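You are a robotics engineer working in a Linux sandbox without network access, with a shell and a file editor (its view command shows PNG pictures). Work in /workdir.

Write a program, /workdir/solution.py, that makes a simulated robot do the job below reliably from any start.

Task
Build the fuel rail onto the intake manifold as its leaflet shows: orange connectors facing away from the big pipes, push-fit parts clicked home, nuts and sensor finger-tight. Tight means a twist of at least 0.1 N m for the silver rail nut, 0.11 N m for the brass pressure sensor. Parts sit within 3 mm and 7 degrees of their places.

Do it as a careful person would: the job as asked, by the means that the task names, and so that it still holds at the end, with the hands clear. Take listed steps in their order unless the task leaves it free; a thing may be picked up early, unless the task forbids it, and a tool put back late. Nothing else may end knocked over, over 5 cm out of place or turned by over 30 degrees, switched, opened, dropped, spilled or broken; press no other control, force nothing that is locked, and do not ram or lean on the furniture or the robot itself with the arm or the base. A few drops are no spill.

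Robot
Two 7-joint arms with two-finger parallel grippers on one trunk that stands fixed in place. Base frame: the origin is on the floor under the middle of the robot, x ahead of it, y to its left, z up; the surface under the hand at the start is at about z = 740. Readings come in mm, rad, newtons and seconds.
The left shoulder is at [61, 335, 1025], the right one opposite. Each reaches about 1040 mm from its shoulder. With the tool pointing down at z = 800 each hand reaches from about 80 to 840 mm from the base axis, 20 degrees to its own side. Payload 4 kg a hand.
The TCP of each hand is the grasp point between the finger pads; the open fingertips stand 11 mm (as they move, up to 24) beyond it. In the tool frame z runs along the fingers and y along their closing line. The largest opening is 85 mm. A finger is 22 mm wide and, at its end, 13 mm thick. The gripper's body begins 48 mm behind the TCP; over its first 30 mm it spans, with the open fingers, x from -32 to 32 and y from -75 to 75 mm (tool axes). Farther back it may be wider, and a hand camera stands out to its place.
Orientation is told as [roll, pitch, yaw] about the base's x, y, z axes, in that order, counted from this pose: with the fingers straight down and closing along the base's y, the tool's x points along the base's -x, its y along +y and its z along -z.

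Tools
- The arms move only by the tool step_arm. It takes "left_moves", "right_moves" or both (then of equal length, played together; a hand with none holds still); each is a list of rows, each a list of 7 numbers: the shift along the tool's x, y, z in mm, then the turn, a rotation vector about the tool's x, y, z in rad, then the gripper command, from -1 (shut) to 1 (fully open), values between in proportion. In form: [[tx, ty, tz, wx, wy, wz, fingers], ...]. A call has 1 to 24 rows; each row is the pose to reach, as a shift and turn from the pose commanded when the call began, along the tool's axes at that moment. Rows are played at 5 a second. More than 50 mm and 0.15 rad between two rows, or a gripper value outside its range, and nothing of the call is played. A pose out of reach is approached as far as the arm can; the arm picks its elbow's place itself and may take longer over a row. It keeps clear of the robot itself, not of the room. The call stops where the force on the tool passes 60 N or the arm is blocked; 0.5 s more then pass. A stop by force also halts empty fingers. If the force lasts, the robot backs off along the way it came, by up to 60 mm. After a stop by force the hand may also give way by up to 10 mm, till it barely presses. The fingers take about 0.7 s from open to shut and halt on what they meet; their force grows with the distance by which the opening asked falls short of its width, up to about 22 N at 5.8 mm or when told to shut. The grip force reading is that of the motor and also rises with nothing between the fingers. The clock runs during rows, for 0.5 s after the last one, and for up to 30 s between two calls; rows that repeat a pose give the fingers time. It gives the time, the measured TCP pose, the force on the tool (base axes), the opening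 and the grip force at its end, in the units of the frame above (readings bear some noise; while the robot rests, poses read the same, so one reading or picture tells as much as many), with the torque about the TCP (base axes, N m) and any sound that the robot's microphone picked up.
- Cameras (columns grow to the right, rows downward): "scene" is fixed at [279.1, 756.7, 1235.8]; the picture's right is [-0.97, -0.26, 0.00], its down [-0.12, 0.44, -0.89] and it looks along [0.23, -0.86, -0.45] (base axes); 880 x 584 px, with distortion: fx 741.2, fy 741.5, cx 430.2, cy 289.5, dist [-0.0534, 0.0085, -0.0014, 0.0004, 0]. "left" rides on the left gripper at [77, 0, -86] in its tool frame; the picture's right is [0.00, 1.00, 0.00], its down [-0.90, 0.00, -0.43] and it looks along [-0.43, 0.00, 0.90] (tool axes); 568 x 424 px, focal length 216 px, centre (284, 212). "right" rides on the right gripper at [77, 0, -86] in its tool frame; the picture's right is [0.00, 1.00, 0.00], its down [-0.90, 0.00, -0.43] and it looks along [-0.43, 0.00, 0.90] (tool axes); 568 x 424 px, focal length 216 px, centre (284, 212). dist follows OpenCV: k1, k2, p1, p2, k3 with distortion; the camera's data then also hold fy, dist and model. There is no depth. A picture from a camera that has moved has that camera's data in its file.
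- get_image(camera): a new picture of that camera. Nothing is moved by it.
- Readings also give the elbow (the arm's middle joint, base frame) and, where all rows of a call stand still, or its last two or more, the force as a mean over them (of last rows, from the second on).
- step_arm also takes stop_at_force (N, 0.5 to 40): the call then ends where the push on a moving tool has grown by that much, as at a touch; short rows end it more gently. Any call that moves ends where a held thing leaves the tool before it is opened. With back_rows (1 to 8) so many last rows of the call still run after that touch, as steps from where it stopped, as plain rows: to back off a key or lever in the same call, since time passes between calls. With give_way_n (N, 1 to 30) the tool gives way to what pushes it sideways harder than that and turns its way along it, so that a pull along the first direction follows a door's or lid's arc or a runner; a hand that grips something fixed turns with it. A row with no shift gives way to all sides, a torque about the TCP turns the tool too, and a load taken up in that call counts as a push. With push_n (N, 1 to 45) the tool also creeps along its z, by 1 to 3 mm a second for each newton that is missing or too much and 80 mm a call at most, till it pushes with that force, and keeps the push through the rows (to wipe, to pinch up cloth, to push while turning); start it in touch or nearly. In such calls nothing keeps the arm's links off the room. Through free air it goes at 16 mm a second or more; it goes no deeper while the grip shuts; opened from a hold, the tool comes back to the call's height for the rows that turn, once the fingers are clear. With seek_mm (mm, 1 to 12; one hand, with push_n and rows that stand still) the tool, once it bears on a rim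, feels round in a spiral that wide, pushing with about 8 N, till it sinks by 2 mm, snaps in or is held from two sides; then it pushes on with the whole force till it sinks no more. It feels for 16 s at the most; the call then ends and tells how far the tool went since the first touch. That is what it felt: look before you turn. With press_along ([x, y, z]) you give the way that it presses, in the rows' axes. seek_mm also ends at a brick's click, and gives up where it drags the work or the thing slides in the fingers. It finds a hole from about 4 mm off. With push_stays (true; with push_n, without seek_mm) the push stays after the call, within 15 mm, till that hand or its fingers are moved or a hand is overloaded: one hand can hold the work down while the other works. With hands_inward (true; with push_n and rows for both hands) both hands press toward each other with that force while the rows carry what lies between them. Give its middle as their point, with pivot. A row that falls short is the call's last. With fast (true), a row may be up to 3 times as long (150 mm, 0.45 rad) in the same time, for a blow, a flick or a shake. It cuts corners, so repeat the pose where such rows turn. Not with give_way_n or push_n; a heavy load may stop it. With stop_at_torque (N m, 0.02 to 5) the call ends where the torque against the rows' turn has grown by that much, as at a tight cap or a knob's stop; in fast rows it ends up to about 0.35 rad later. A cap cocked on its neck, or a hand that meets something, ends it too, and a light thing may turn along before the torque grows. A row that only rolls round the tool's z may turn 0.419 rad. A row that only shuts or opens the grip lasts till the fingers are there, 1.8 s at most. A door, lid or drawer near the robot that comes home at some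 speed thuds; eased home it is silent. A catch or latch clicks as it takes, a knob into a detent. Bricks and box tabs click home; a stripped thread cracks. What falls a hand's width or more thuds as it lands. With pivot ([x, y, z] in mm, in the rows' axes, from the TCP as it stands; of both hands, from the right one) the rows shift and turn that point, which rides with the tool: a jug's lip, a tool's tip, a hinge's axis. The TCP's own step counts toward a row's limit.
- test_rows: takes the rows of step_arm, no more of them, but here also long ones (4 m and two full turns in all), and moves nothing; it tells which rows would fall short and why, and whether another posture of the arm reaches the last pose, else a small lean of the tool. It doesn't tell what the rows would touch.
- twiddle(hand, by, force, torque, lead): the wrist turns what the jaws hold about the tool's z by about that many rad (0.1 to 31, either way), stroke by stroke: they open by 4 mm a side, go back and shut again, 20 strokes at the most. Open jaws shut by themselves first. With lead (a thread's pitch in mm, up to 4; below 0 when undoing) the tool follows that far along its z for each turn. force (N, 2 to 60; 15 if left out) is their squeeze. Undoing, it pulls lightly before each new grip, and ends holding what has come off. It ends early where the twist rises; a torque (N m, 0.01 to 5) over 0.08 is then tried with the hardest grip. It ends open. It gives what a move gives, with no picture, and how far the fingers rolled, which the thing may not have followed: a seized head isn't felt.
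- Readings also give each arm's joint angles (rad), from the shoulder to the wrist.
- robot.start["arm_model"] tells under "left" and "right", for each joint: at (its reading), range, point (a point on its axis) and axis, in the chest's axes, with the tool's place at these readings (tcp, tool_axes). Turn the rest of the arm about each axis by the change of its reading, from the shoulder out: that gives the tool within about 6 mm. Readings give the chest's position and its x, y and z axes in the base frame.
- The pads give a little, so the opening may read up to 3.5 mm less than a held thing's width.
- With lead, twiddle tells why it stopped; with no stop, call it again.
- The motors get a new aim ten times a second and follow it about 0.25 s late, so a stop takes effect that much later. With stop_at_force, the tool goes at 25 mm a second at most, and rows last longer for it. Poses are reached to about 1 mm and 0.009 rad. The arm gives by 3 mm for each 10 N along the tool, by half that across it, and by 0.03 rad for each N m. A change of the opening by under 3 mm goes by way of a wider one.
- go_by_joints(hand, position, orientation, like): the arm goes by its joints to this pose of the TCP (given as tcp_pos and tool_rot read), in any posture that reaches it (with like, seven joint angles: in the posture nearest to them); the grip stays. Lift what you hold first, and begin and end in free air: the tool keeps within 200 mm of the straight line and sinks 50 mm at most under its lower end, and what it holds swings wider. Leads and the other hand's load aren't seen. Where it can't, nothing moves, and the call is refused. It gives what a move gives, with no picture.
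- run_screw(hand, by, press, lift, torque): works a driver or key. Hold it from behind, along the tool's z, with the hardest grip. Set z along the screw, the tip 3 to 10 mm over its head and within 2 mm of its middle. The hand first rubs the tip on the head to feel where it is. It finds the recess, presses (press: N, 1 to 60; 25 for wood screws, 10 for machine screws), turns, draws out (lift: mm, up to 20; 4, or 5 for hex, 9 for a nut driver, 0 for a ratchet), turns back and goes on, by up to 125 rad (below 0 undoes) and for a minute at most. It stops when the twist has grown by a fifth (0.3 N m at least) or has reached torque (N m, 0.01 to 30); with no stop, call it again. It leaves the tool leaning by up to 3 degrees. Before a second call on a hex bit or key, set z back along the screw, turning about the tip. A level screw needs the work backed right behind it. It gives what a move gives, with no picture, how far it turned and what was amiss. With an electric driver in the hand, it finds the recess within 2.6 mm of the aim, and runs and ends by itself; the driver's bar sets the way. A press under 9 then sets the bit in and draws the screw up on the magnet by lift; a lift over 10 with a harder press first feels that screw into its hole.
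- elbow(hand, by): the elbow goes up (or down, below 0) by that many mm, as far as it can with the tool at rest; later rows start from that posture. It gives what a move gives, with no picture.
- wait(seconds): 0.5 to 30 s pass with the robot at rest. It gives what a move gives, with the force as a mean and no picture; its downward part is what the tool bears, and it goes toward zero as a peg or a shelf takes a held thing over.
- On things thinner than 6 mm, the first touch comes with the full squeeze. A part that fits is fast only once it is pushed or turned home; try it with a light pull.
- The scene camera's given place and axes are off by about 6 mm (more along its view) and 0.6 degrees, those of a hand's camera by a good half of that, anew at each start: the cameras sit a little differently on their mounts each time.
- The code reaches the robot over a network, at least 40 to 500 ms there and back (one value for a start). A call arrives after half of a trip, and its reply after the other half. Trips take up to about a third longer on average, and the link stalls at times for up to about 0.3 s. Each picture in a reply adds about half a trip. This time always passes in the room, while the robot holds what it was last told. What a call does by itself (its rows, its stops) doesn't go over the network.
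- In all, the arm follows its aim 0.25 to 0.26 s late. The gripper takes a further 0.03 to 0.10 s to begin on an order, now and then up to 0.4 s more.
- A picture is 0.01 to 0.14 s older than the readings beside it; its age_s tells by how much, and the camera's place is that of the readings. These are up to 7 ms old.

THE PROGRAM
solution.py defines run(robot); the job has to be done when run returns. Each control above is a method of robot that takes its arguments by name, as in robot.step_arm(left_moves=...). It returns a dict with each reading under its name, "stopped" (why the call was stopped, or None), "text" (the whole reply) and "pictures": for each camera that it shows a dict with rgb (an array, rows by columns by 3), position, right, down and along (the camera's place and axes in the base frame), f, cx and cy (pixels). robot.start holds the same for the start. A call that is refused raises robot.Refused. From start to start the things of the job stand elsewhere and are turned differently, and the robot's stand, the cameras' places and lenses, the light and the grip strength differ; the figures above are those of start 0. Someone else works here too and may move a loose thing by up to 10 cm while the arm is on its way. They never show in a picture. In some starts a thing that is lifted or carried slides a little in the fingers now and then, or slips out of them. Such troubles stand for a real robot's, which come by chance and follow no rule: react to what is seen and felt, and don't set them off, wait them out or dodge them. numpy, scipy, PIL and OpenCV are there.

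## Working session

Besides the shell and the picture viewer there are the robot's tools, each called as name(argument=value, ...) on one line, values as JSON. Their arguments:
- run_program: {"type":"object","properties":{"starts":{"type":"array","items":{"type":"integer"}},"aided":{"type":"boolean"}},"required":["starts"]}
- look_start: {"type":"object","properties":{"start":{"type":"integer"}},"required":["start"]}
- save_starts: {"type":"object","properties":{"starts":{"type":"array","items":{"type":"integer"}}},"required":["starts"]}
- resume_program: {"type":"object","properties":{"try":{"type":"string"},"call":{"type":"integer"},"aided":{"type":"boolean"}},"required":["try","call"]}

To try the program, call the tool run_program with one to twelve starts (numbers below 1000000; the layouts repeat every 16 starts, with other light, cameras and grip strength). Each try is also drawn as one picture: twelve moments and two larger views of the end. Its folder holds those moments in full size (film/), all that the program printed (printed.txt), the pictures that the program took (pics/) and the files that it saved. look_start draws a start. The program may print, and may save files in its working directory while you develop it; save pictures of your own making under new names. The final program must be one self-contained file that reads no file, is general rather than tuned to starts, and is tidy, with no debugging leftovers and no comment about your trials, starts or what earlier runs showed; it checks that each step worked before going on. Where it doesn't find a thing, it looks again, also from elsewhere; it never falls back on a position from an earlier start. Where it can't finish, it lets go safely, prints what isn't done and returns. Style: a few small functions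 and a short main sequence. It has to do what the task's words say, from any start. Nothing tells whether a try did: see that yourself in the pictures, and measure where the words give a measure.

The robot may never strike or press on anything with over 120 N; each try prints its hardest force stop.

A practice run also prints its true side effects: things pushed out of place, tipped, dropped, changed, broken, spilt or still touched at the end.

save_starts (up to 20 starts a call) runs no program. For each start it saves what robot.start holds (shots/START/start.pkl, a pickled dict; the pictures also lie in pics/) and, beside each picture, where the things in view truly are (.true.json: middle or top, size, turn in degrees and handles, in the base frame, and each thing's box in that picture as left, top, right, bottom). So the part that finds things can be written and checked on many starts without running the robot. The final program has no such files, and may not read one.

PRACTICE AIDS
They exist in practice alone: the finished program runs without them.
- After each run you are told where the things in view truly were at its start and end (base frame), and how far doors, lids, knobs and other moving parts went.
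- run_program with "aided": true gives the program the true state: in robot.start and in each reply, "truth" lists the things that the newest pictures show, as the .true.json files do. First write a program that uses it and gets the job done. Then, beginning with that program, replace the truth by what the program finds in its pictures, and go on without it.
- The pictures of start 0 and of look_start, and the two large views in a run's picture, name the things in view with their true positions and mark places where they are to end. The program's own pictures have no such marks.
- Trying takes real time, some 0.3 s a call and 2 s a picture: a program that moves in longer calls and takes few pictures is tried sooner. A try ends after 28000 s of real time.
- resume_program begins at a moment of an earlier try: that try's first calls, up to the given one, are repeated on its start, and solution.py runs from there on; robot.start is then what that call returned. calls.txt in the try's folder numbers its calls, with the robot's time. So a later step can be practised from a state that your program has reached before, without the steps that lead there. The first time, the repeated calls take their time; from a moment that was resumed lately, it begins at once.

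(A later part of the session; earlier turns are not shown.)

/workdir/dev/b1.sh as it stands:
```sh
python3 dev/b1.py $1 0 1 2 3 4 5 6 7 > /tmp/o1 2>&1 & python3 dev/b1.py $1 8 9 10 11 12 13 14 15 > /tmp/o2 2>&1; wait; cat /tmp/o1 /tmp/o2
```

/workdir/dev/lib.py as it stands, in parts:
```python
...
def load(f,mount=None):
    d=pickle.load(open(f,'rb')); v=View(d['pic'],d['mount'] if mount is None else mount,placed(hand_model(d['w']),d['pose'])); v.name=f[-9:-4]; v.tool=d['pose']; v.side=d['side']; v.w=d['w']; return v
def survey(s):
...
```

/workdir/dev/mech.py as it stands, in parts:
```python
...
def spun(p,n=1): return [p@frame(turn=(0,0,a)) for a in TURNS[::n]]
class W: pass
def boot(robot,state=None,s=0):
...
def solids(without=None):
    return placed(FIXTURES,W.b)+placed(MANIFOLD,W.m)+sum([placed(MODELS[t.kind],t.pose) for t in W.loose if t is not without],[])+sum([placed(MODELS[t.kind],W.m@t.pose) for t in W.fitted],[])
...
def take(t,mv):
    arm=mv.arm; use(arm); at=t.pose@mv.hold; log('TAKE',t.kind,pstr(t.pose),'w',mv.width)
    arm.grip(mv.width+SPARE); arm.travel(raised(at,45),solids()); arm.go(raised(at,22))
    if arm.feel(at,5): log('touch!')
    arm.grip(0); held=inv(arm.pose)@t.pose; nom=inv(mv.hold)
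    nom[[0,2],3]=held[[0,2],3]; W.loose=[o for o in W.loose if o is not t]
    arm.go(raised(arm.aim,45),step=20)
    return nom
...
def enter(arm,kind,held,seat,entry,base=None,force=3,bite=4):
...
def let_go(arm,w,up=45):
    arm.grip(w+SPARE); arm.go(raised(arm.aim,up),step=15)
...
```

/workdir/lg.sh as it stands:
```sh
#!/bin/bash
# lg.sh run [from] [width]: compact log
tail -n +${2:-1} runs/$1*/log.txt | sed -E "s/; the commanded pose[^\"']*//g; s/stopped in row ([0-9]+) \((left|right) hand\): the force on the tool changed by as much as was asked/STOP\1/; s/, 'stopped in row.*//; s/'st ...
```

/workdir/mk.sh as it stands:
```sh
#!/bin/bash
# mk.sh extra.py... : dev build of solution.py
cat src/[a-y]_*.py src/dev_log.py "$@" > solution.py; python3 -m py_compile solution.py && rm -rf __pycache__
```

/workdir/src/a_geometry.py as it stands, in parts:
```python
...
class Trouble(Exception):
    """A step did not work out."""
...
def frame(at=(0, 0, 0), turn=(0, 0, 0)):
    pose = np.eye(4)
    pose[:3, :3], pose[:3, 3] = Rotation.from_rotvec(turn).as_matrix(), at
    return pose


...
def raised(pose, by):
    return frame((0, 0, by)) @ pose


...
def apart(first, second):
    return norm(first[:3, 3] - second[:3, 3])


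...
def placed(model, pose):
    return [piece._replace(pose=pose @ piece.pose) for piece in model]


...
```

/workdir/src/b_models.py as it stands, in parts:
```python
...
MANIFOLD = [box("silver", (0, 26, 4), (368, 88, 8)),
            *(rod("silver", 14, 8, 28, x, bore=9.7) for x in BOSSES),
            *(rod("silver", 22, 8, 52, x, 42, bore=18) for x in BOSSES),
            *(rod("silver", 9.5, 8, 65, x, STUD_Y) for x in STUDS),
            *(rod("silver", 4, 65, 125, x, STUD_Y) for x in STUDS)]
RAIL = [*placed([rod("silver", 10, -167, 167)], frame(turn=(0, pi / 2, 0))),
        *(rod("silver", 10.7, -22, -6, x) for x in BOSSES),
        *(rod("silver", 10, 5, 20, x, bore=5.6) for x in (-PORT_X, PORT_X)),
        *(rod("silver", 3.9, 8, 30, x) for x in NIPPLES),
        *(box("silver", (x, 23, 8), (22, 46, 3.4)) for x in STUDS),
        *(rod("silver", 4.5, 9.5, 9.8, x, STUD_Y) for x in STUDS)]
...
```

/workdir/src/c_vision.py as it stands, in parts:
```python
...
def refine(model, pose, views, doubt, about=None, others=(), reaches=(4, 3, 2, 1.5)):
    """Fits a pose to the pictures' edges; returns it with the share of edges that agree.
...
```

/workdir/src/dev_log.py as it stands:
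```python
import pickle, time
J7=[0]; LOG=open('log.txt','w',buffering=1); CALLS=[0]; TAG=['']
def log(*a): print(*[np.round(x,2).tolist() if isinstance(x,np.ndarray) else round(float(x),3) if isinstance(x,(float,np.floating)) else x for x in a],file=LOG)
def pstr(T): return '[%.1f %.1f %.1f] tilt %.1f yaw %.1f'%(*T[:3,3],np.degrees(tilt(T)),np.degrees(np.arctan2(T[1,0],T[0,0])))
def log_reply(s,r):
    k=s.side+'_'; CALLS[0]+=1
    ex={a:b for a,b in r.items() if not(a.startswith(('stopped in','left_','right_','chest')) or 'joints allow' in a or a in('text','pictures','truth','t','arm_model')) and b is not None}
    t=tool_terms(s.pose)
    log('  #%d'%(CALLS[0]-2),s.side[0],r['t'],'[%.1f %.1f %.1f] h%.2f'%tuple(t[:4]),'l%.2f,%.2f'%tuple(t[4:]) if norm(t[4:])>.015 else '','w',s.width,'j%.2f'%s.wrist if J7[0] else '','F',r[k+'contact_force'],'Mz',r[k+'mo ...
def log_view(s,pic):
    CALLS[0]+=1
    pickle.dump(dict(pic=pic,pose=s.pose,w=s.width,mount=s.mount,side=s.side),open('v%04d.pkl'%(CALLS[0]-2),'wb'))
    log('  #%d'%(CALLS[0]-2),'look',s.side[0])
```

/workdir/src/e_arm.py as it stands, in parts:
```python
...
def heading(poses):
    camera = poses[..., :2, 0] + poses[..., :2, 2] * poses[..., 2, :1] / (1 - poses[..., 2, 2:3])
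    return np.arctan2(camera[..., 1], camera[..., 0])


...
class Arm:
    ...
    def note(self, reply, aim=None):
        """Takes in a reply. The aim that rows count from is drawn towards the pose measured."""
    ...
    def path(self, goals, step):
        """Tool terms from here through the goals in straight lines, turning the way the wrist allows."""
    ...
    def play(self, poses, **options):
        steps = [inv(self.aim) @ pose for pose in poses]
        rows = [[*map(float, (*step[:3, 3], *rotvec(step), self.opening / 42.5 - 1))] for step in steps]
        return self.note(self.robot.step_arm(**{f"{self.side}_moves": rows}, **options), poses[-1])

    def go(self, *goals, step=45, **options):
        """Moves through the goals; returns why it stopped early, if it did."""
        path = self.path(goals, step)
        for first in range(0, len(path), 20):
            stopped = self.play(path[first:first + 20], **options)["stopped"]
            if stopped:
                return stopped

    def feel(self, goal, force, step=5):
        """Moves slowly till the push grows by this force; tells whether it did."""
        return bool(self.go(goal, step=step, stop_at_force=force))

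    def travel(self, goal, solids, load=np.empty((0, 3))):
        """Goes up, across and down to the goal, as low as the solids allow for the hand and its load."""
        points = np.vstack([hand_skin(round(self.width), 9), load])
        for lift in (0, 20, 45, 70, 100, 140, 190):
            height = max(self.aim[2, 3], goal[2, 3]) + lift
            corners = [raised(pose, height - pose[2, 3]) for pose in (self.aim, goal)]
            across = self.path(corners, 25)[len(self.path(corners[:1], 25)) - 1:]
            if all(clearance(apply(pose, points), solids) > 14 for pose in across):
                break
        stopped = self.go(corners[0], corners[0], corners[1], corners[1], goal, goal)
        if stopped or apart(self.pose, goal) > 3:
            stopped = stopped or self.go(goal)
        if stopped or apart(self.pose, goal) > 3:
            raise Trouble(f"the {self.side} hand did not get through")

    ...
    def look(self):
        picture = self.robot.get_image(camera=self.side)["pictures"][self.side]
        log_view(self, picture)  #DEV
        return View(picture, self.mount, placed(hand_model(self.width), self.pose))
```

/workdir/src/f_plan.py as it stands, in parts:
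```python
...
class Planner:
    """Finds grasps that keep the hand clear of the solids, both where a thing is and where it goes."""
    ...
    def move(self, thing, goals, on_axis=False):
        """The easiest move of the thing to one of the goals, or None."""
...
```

```bash
cd /workdir; ./lg.sh 016 7 500 | grep -E "^[A-Za-z]|\{|F \[" 
```

```text
TAKE damper [367.3 144.2 740.0] tilt 0.0 yaw 0.0 w 34
inhand [0.33,0.18,-0.57] [-0.01,1.41,-0.07] 0.589
 #14 l 31.8 [624.6 42.1 829.8] h-0.52 w 32.4 j-0.10 {"STOP4's line,as far along as the tool got"}
peck 0 0 True [-1.31,-0.44,6.29]
 #15 l 33.8 [625.1 41.1 824.7] h-0.52 w 32.4 j-0.09 F [-0.5,3.2,1.6] {"STOP6's line,as far along as the tool got"}
END 5 [-38.31,-0.1,12.19]
 #16 l 35.4 [625.1 41.9 823.5] h-0.52 w 32.4 j-0.10 F [-4.0,6.5,8.7] {'heard': 'snap'}
END 12 [-38.87,0.17,10.99]
CHECK [-38.0 0.0 12.6] tilt 1.1 yaw 45.2 0.581
TAKE cap [459.9 77.5 740.0] tilt 0.0 yaw 0.0 w 16
inhand [-0.81,-0.13,-0.35] [0.05,2.55,-1.26] 0.56
 #32 l 66.9 [619.7 156.0 836.1] h-0.26 w 15.3 j-0.18 F [0.8,-2.0,2.1] 
peck 0 0 False [0.59,0.58,13.71]
 #33 l 69.7 [619.8 156.4 823.9] h-0.26 w 15.3 j-0.18 {"STOP10's line,as far along as the tool got"}
END 5 [-151.88,0.68,15.5]
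 #34 l 71.2 [620.1 156.3 822.6] h-0.26 w 15.3 j-0.18 F [-2.5,1.1,9.1] {'heard': 'snap'}
END 12 [-151.64,0.84,14.18]
CHECK [-152.0 0.1 14.4] tilt 1.2 yaw -105.1 0.676
TAKE sensor [329.8 -221.1 740.0] tilt 0.0 yaw 0.0 w 18
inhand [-0.63,0.16,0.1] [0.13,0.28,0.39] 0.739
 #48 l 95.7 [624.9 -33.8 840.6] h-0.52 w 17.5 j-0.15 Mz 0.03 {"STOP5's line,as far along as the tool got"}
TOUCH [37.71,1.24,19.81]
 #49 l 143.0 [626.6 -33.2 843.4] h-0.52 w 12.7 j-0.09 {'the grip shut on nothing','fingers rolled': 9.425,'strokes': 4}
TW [36.73,2.66,22.6]
 #50 l 189.8 [625.3 -33.0 842.1] h-3.10 l0.00,-0.02 w 20.1 j2.35 Mz -0.03 {'fingers rolled': 12.008,'strokes': 5}
TW [35.43,-1.28,21.31]
CHECK [37.9 0.0 10.4] tilt 0.2 yaw 120.0 0.325
 #54 l 195.6 [627.1 -30.7 1007.5] h-3.10 w 25.9 j2.52 {'left hand out of reach,approached as far as the arm can': 'row 3 (row 3: joint 4 at its end (1 is at the shoulder); short by 9.0 mm and 0.0 rad)'}
```

```bash
cd /workdir; python3 - <<'E'
p='/workdir/src/e_arm.py'; s=open(p).read()
s=s.replace('''            stopped = self.play(path[first:first + 20], **options)["stopped"]
            if stopped:
                return stopped
''','''            reply = self.play(path[first:first + 20], **options)
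            if reply["stopped"] or self.aim is self.pose:
                return reply["stopped"] or "out of reach"
''')
s=s.replace('''            height = max(self.aim[2, 3], goal[2, 3]) + lift
            corners = [raised(pose, height - pose[2, 3]) for pose in (self.aim, goal)]''','''            height = min(self.aim[2, 3], goal[2, 3]) + lift
            corners = [raised(pose, max(height - pose[2, 3], 0)) for pose in (self.aim, goal)]''')
s=s.replace("for lift in (0, 20, 45, 70, 100, 140, 190):","for lift in range(0, 260, 20):")
s=s.replace('''        if stopped or apart(self.pose, goal) > 3:
            stopped = stopped or self.go(goal)
        if stopped or apart(self.pose, goal) > 3:
            raise Trouble(f"the {self.side} hand did not get through")''','''        if stopped == "out of reach":
            stopped = self.go(goal, goal, step=20)
        if stopped:
            raise Trouble(f"the {self.side} hand did not get through: {stopped}")''')
open(p,'w').write(s)
E
cat > dev/x7.py <<'E'
def twid(arm,by,lead,tq):
    r=arm.robot.twiddle(hand=arm.side,by=by,lead=lead,torque=tq); arm.note(r); log('TEXT',r['text'][:150].replace('\n','|')); return r
def go_on(kind,base,seats,entry,axis=False):
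    t=[t for t in W.loose if t.kind==kind][0]
    mv=Planner(W.arms,solids(t),W.b[2,3]).move(t,sum([spun(base@frame(p)) for p in seats],[]),axis)
    seat=inv(base)@mv.goal; held=take(t,mv); return mv.arm,held,seat,mv.width
def run(robot):
    s=0 if robot.start['left_tcp_pos'][0]==535.3 else 5
    boot(robot,s=s); R=raised(W.loose[-1].pose,.5); J7[0]=1
    for kind,B,seats,entry,lead in((('sensor',R,[(38,0,11)],9,1.),) if s else (('nut',W.m,[(96,34,115)],11,1.25),)):
        arm,held,seat,w=go_on(kind,B,seats,entry,True)
        try: at=enter(arm,kind,held,seat,entry,B,bite=3.5)
        except Trouble: at=B@seat
        arm.feel(raised(at,-15)@inv(held),3,1.5); log('TOUCH',(inv(B)@arm.pose@held)[:3,3])
        for k in range(3):
            r=twid(arm,9,lead,.14); log('TW',(inv(B)@arm.pose@held)[:3,3]); arm.opening=arm.width; v=arm.look()
        let_go(arm,w); v=arm.look()
E
sed -i 's/^PECKS=.*/PECKS=[(0,0),(0,0)]+[(r*np.cos(a),r*np.sin(a)) for r in(.9,) for a in np.arange(3)*2.1+r]/' dev/mech.py
./mk.sh dev/mech.py dev/x7.py
```

```text
(no output)
```

run_program(starts=[0,5])

```text
start 0: the program ran to its end; ended at 158 s after 24 calls; force stops 0; side effects: none; picture: runs/017_start0/film.png
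truly, at the start (base frame, mm): intake manifold middle [550.0, 1.0, 803.0], turned -90.0 degrees; fuel rail middle [643.0, 3.0, 778.0], turned -90.0 degrees; injector grommet middle [381.0, 195.0, 747.0], turned 130.0 degrees; injector grommet middle [358.0, -10.0, 747.0], turned -179.0 degrees; injector grommet middle [432.0, -204.0, 747.0], turned 174.0 degrees; injector grommet middle [435.0, 254.0, 747.0], turned 137.0 degrees; rail spacer middle [362.0, -83.0, 760.0], turned -148.0 degrees; rail spacer middle [480.0, -284.0, 760.0], turned -66.0 degrees; brass pressure sensor middle [330.0, -221.0, 760.0], turned 144.0 degrees; red pulse damper middle [368.0, 144.0, 757.0], turned -89.0 degrees; fuel injector middle [360.0, 92.0, 748.0], turned 178.0 degrees; fuel injector middle [495.0, 240.0, 748.0], turned -167.0 degrees; fuel injector middle [322.0, 183.0, 748.0], turned -150.0 degrees; fuel injector middle [699.0, 7.0, 748.0], turned 0.0 degrees; silver rail nut middle [381.0, -201.0, 745.0], turned 9.0 degrees; yellow dust cap middle [478.0, -6.0, 749.0], turned 65.0 degrees
truly, at the end (base frame, mm): intake manifold middle [550.0, 0.0, 803.0], turned -90.0 degrees; fuel rail middle [643.0, 3.0, 778.0], turned -90.0 degrees; injector grommet middle [381.0, 195.0, 747.0], turned 130.0 degrees; injector grommet middle [358.0, -10.0, 747.0], turned -179.0 degrees; injector grommet middle [432.0, -204.0, 747.0], turned 174.0 degrees; injector grommet middle [435.0, 254.0, 747.0], turned 137.0 degrees; rail spacer middle [362.0, -83.0, 760.0], turned -148.0 degrees; rail spacer middle [480.0, -284.0, 760.0], turned -66.0 degrees; brass pressure sensor middle [330.0, -221.0, 760.0], turned 144.0 degrees; red pulse damper middle [368.0, 144.0, 757.0],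 turned -89.0 degrees; fuel injector middle [360.0, 92.0, 748.0], turned 178.0 degrees; fuel injector middle [495.0, 240.0, 748.0], turned -167.0 degrees; fuel injector middle [322.0, 183.0, 748.0], turned -150.0 degrees; fuel injector middle [699.0, 7.0, 748.0], turned 0.0 degrees; silver rail nut middle [559.0, -96.0, 858.0], turned -107.0 degrees; yellow dust cap middle [478.0, -6.0, 749.0], turned 65.0 degrees

start 5: the program ran to its end; ended at 161 s after 24 calls; force stops 0; side effects: none; picture: runs/017_start5/film.png
truly, at the start (base frame, mm): intake manifold middle [532.0, 52.0, 803.0], turned -90.0 degrees; fuel rail middle [643.0, 53.0, 778.0], turned -90.0 degrees; injector grommet middle [315.0, 176.0, 747.0], turned -155.0 degrees; injector grommet middle [478.0, 302.0, 747.0], turned -100.0 degrees; injector grommet middle [331.0, 35.0, 747.0], turned 65.0 degrees; injector grommet middle [347.0, -167.0, 747.0], turned -51.0 degrees; rail spacer middle [334.0, -123.0, 760.0], turned -100.0 degrees; rail spacer middle [381.0, 131.0, 760.0], turned -60.0 degrees; brass pressure sensor middle [409.0, -80.0, 760.0], turned -116.0 degrees; red pulse damper middle [375.0, 192.0, 757.0], turned 110.0 degrees; fuel injector middle [362.0, 303.0, 748.0], turned 58.0 degrees; fuel injector middle [345.0, 287.0, 748.0], turned -145.0 degrees; fuel injector middle [607.0, 299.0, 748.0], turned -124.0 degrees; fuel injector middle [367.0, -19.0, 748.0], turned -80.0 degrees; silver rail nut middle [406.0, -158.0, 745.0], turned 55.0 degrees; yellow dust cap middle [512.0, -158.0, 749.0], turned 1.0 degrees
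truly, at the end (base frame, mm): intake manifold middle [532.0, 52.0, 803.0], turned -90.0 degrees; fuel rail middle [643.0, 52.0, 778.0], turned -90.0 degrees; injector grommet middle [315.0, 176.0, 747.0], turned -155.0 degrees; injector grommet middle [478.0, 302.0, 747.0], turned -100.0 degrees; injector grommet middle [331.0, 35.0, 747.0], turned 65.0 degrees; injector grommet middle [347.0, -167.0, 747.0], turned -51.0 degrees; rail spacer middle [334.0, -123.0, 760.0], turned -100.0 degrees; rail spacer middle [381.0, 131.0, 760.0], turned -60.0 degrees; brass pressure sensor middle [625.0, 17.0, 806.0], turned -142.0 degrees; red pulse damper middle [375.0, 192.0, 757.0], turned 110.0 degrees; fuel injector middle [362.0, 303.0, 748.0], turned 58.0 degrees; fuel injector middle [345.0, 287.0, 748.0], turned -145.0 degrees; fuel injector middle [607.0, 299.0, 748.0], turned -124.0 degrees; fuel injector middle [367.0, -19.0, 748.0], turned -80.0 degrees; silver rail nut middle [406.0, -158.0, 745.0], turned 55.0 degrees; yellow dust cap middle [512.0, -158.0, 749.0], turned 1.0 degrees
```

```bash
cd /workdir; for s in 0 5; do ./lg.sh 017_start$s 7 400 | grep -E "^[A-Za-z]|\{|F \[|look" | grep -v "STOP"; done
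```

```text
TAKE nut [380.5 -200.8 740.0] tilt 0.0 yaw 0.0 w 15
 #12 look r
inhand [-0.8,0.0,-0.57] [-0.02,4.6,0.02] 0.479
peck 0 0 False [-0.59,0.75,6.97]
TOUCH [95.39,34.8,118.77]
 #16 r 67.1 [558.8 -95.0 883.7] h-2.19 w 21.3 j-2.35 {'fingers rolled': 9.006,'strokes': 4}
TEXT t: 67.1|left_tcp_pos: [380.6,489.8,1059.1]|left_tool_rot: [0.0,0.004,3.14]|left_contact_force: [-0.2,-0.6,0.7]|left_mean force: [0.14,-0.05,0.
TW [95.53,34.14,117.37]
 #17 look r
 #18 r 110.2 [558.7 -95.4 882.1] h-1.76 w 21.3 j-1.96 {'fingers rolled': 9.006,'strokes': 4}
TEXT t: 110.2|left_tcp_pos: [380.6,489.8,1059.1]|left_tool_rot: [0.0,0.004,3.14]|left_contact_force: [1.0,1.0,-0.9]|left_mean force: [0.05,0.18,-0.
TW [95.78,34.26,115.77]
 #19 look r
 #20 r 154.1 [558.9 -95.8 881.3] h-1.34 w 21.3 j-1.59 Mz -0.03 {'fingers rolled': 9.006,'strokes': 4}
TEXT t: 154.1|left_tcp_pos: [380.6,489.8,1059.1]|left_tool_rot: [0.0,0.004,3.14]|left_contact_force: [0.2,-1.1,0.9]|left_mean force: [0.09,-0.08,0.
TW [96.35,34.63,114.97]
 #21 look r
 #24 look r
TAKE sensor [409.3 -79.4 739.9] tilt 0.0 yaw 0.0 w 18
 #12 look r
inhand [0.04,0.01,0.13] [0.03,1.56,-0.0] 0.703
peck 0 0 True [-1.27,-0.22,5.64]
TOUCH [36.42,0.04,16.14]
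 #16 r 74.5 [624.9 16.6 834.1] h0.69 l-0.01,-0.01 w 26.5 j0.08 {'fingers rolled': 9.006,'strokes': 5}
TEXT t: 74.5|left_tcp_pos: [380.3,490.3,1060.3]|left_tool_rot: [-0.002,0.0,3.14]|left_contact_force: [0.4,-0.5,0.1]|left_mean force: [-0.09,-0.26,0
TW [35.71,0.92,14.34]
 #17 look r
 #18 r 108.8 [624.9 17.1 833.5] h-2.03 l-0.02,-0.00 w 27.4 j-2.40 {'fingers rolled': 9.006,'strokes': 4}
TEXT t: 108.8|left_tcp_pos: [380.3,490.2,1060.3]|left_tool_rot: [-0.002,0.0,3.14]|left_contact_force: [-0.3,-0.4,0.2]|left_mean force: [0.4,-0.15,0
TW [36.12,0.67,13.73]
 #19 look r
 #20 r 157.7 [624.3 16.3 832.6] h0.97 l-0.02,-0.01 w 26.4 j0.34 {'the twist at the wrist rose to the torque asked for','fingers rolled': 7.208,'strokes': 5}
TEXT t: 157.7|left_tcp_pos: [380.3,490.2,1060.3]|left_tool_rot: [-0.002,0.0,3.14]|left_contact_force: [0.1,0.0,1.0]|left_mean force: [-0.01,0.08,0.
TW [36.1,0.43,12.85]
 #21 look r
 #24 look r
```

```bash
cd /workdir
cat > dev/m3.py <<'E'
exec(open('/workdir/dev/lib.py').read())
BIG=pickle.load(open('/workdir/dev/big.pkl','rb')); out=[]
for s in (0,1,3,5,8,11,13):
    vs,bench=survey(s); m,r=BIG[s]; row=[]
    for M,T,ks in((RAIL,r,(5,6,7,8,11,12)),(MANIFOLD,m,(1,2,3,4,13-4,10,11,12))):
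        for k in ks:
            q,a=refine([M[k]],T,vs,np.array([2,2,1.5,1e-4,1e-4,1e-4]),others=placed([p for j,p in enumerate(M) if j!=k and not(M is RAIL and k>10)],T),reaches=(3,2,1.5,1.5)); row.append((inv(T)@q@M[k].pose)[:3,3]+[0,0,M[k].half[2]])
    out.append(row)
out=np.array(out)
for a,b in zip(np.median(out,0),out.std(0)): print(a.round(1),b.round(1))
E
python3 dev/m3.py; grep -o "twist at the wrist.*" runs/017_start5/log.txt | cut -c1-200;  grep -o "{.*twist at the wrist" runs/017_start5/log.txt
```

```text
[-39.7   0.2  20.6] [0.2 0.2 0.3]
[35.3  0.2 20.7] [0.2 0.1 0.3]
[-151.8    0.4   30.1] [0.3 0.3 0.7]
[1.523e+02 1.000e-01 2.990e+01] [0.3 0.1 0.5]
[-95.7  34.1  10.2] [0.2 0.2 0.4]
[96.2 34.1  9.8] [0.3 0.1 0.4]
[-143.9   -0.    27.9] [0.1 0.1 0.1]
[-48.   -0.1  27.9] [0.1 0.1 0.1]
[48.  -0.1 28. ] [0.1 0.1 0.1]
[ 1.44e+02 -1.00e-01  2.79e+01] [0.2 0.1 0.2]
[-96.1  34.2  64.6] [0.2 0.1 0.2]
[96.2 34.1 64.7] [0.2 0.2 0.3]
[-96.1  34.1 125.3] [0.2 0.1 0.2]
[ 96.3  34.1 125.6] [0.3 0.1 0.5]
twist at the wrist rose to the torque asked for', 'fingers rolled': 7.208, 'strokes': 5}
{'stopped': 'the twist at the wrist
```

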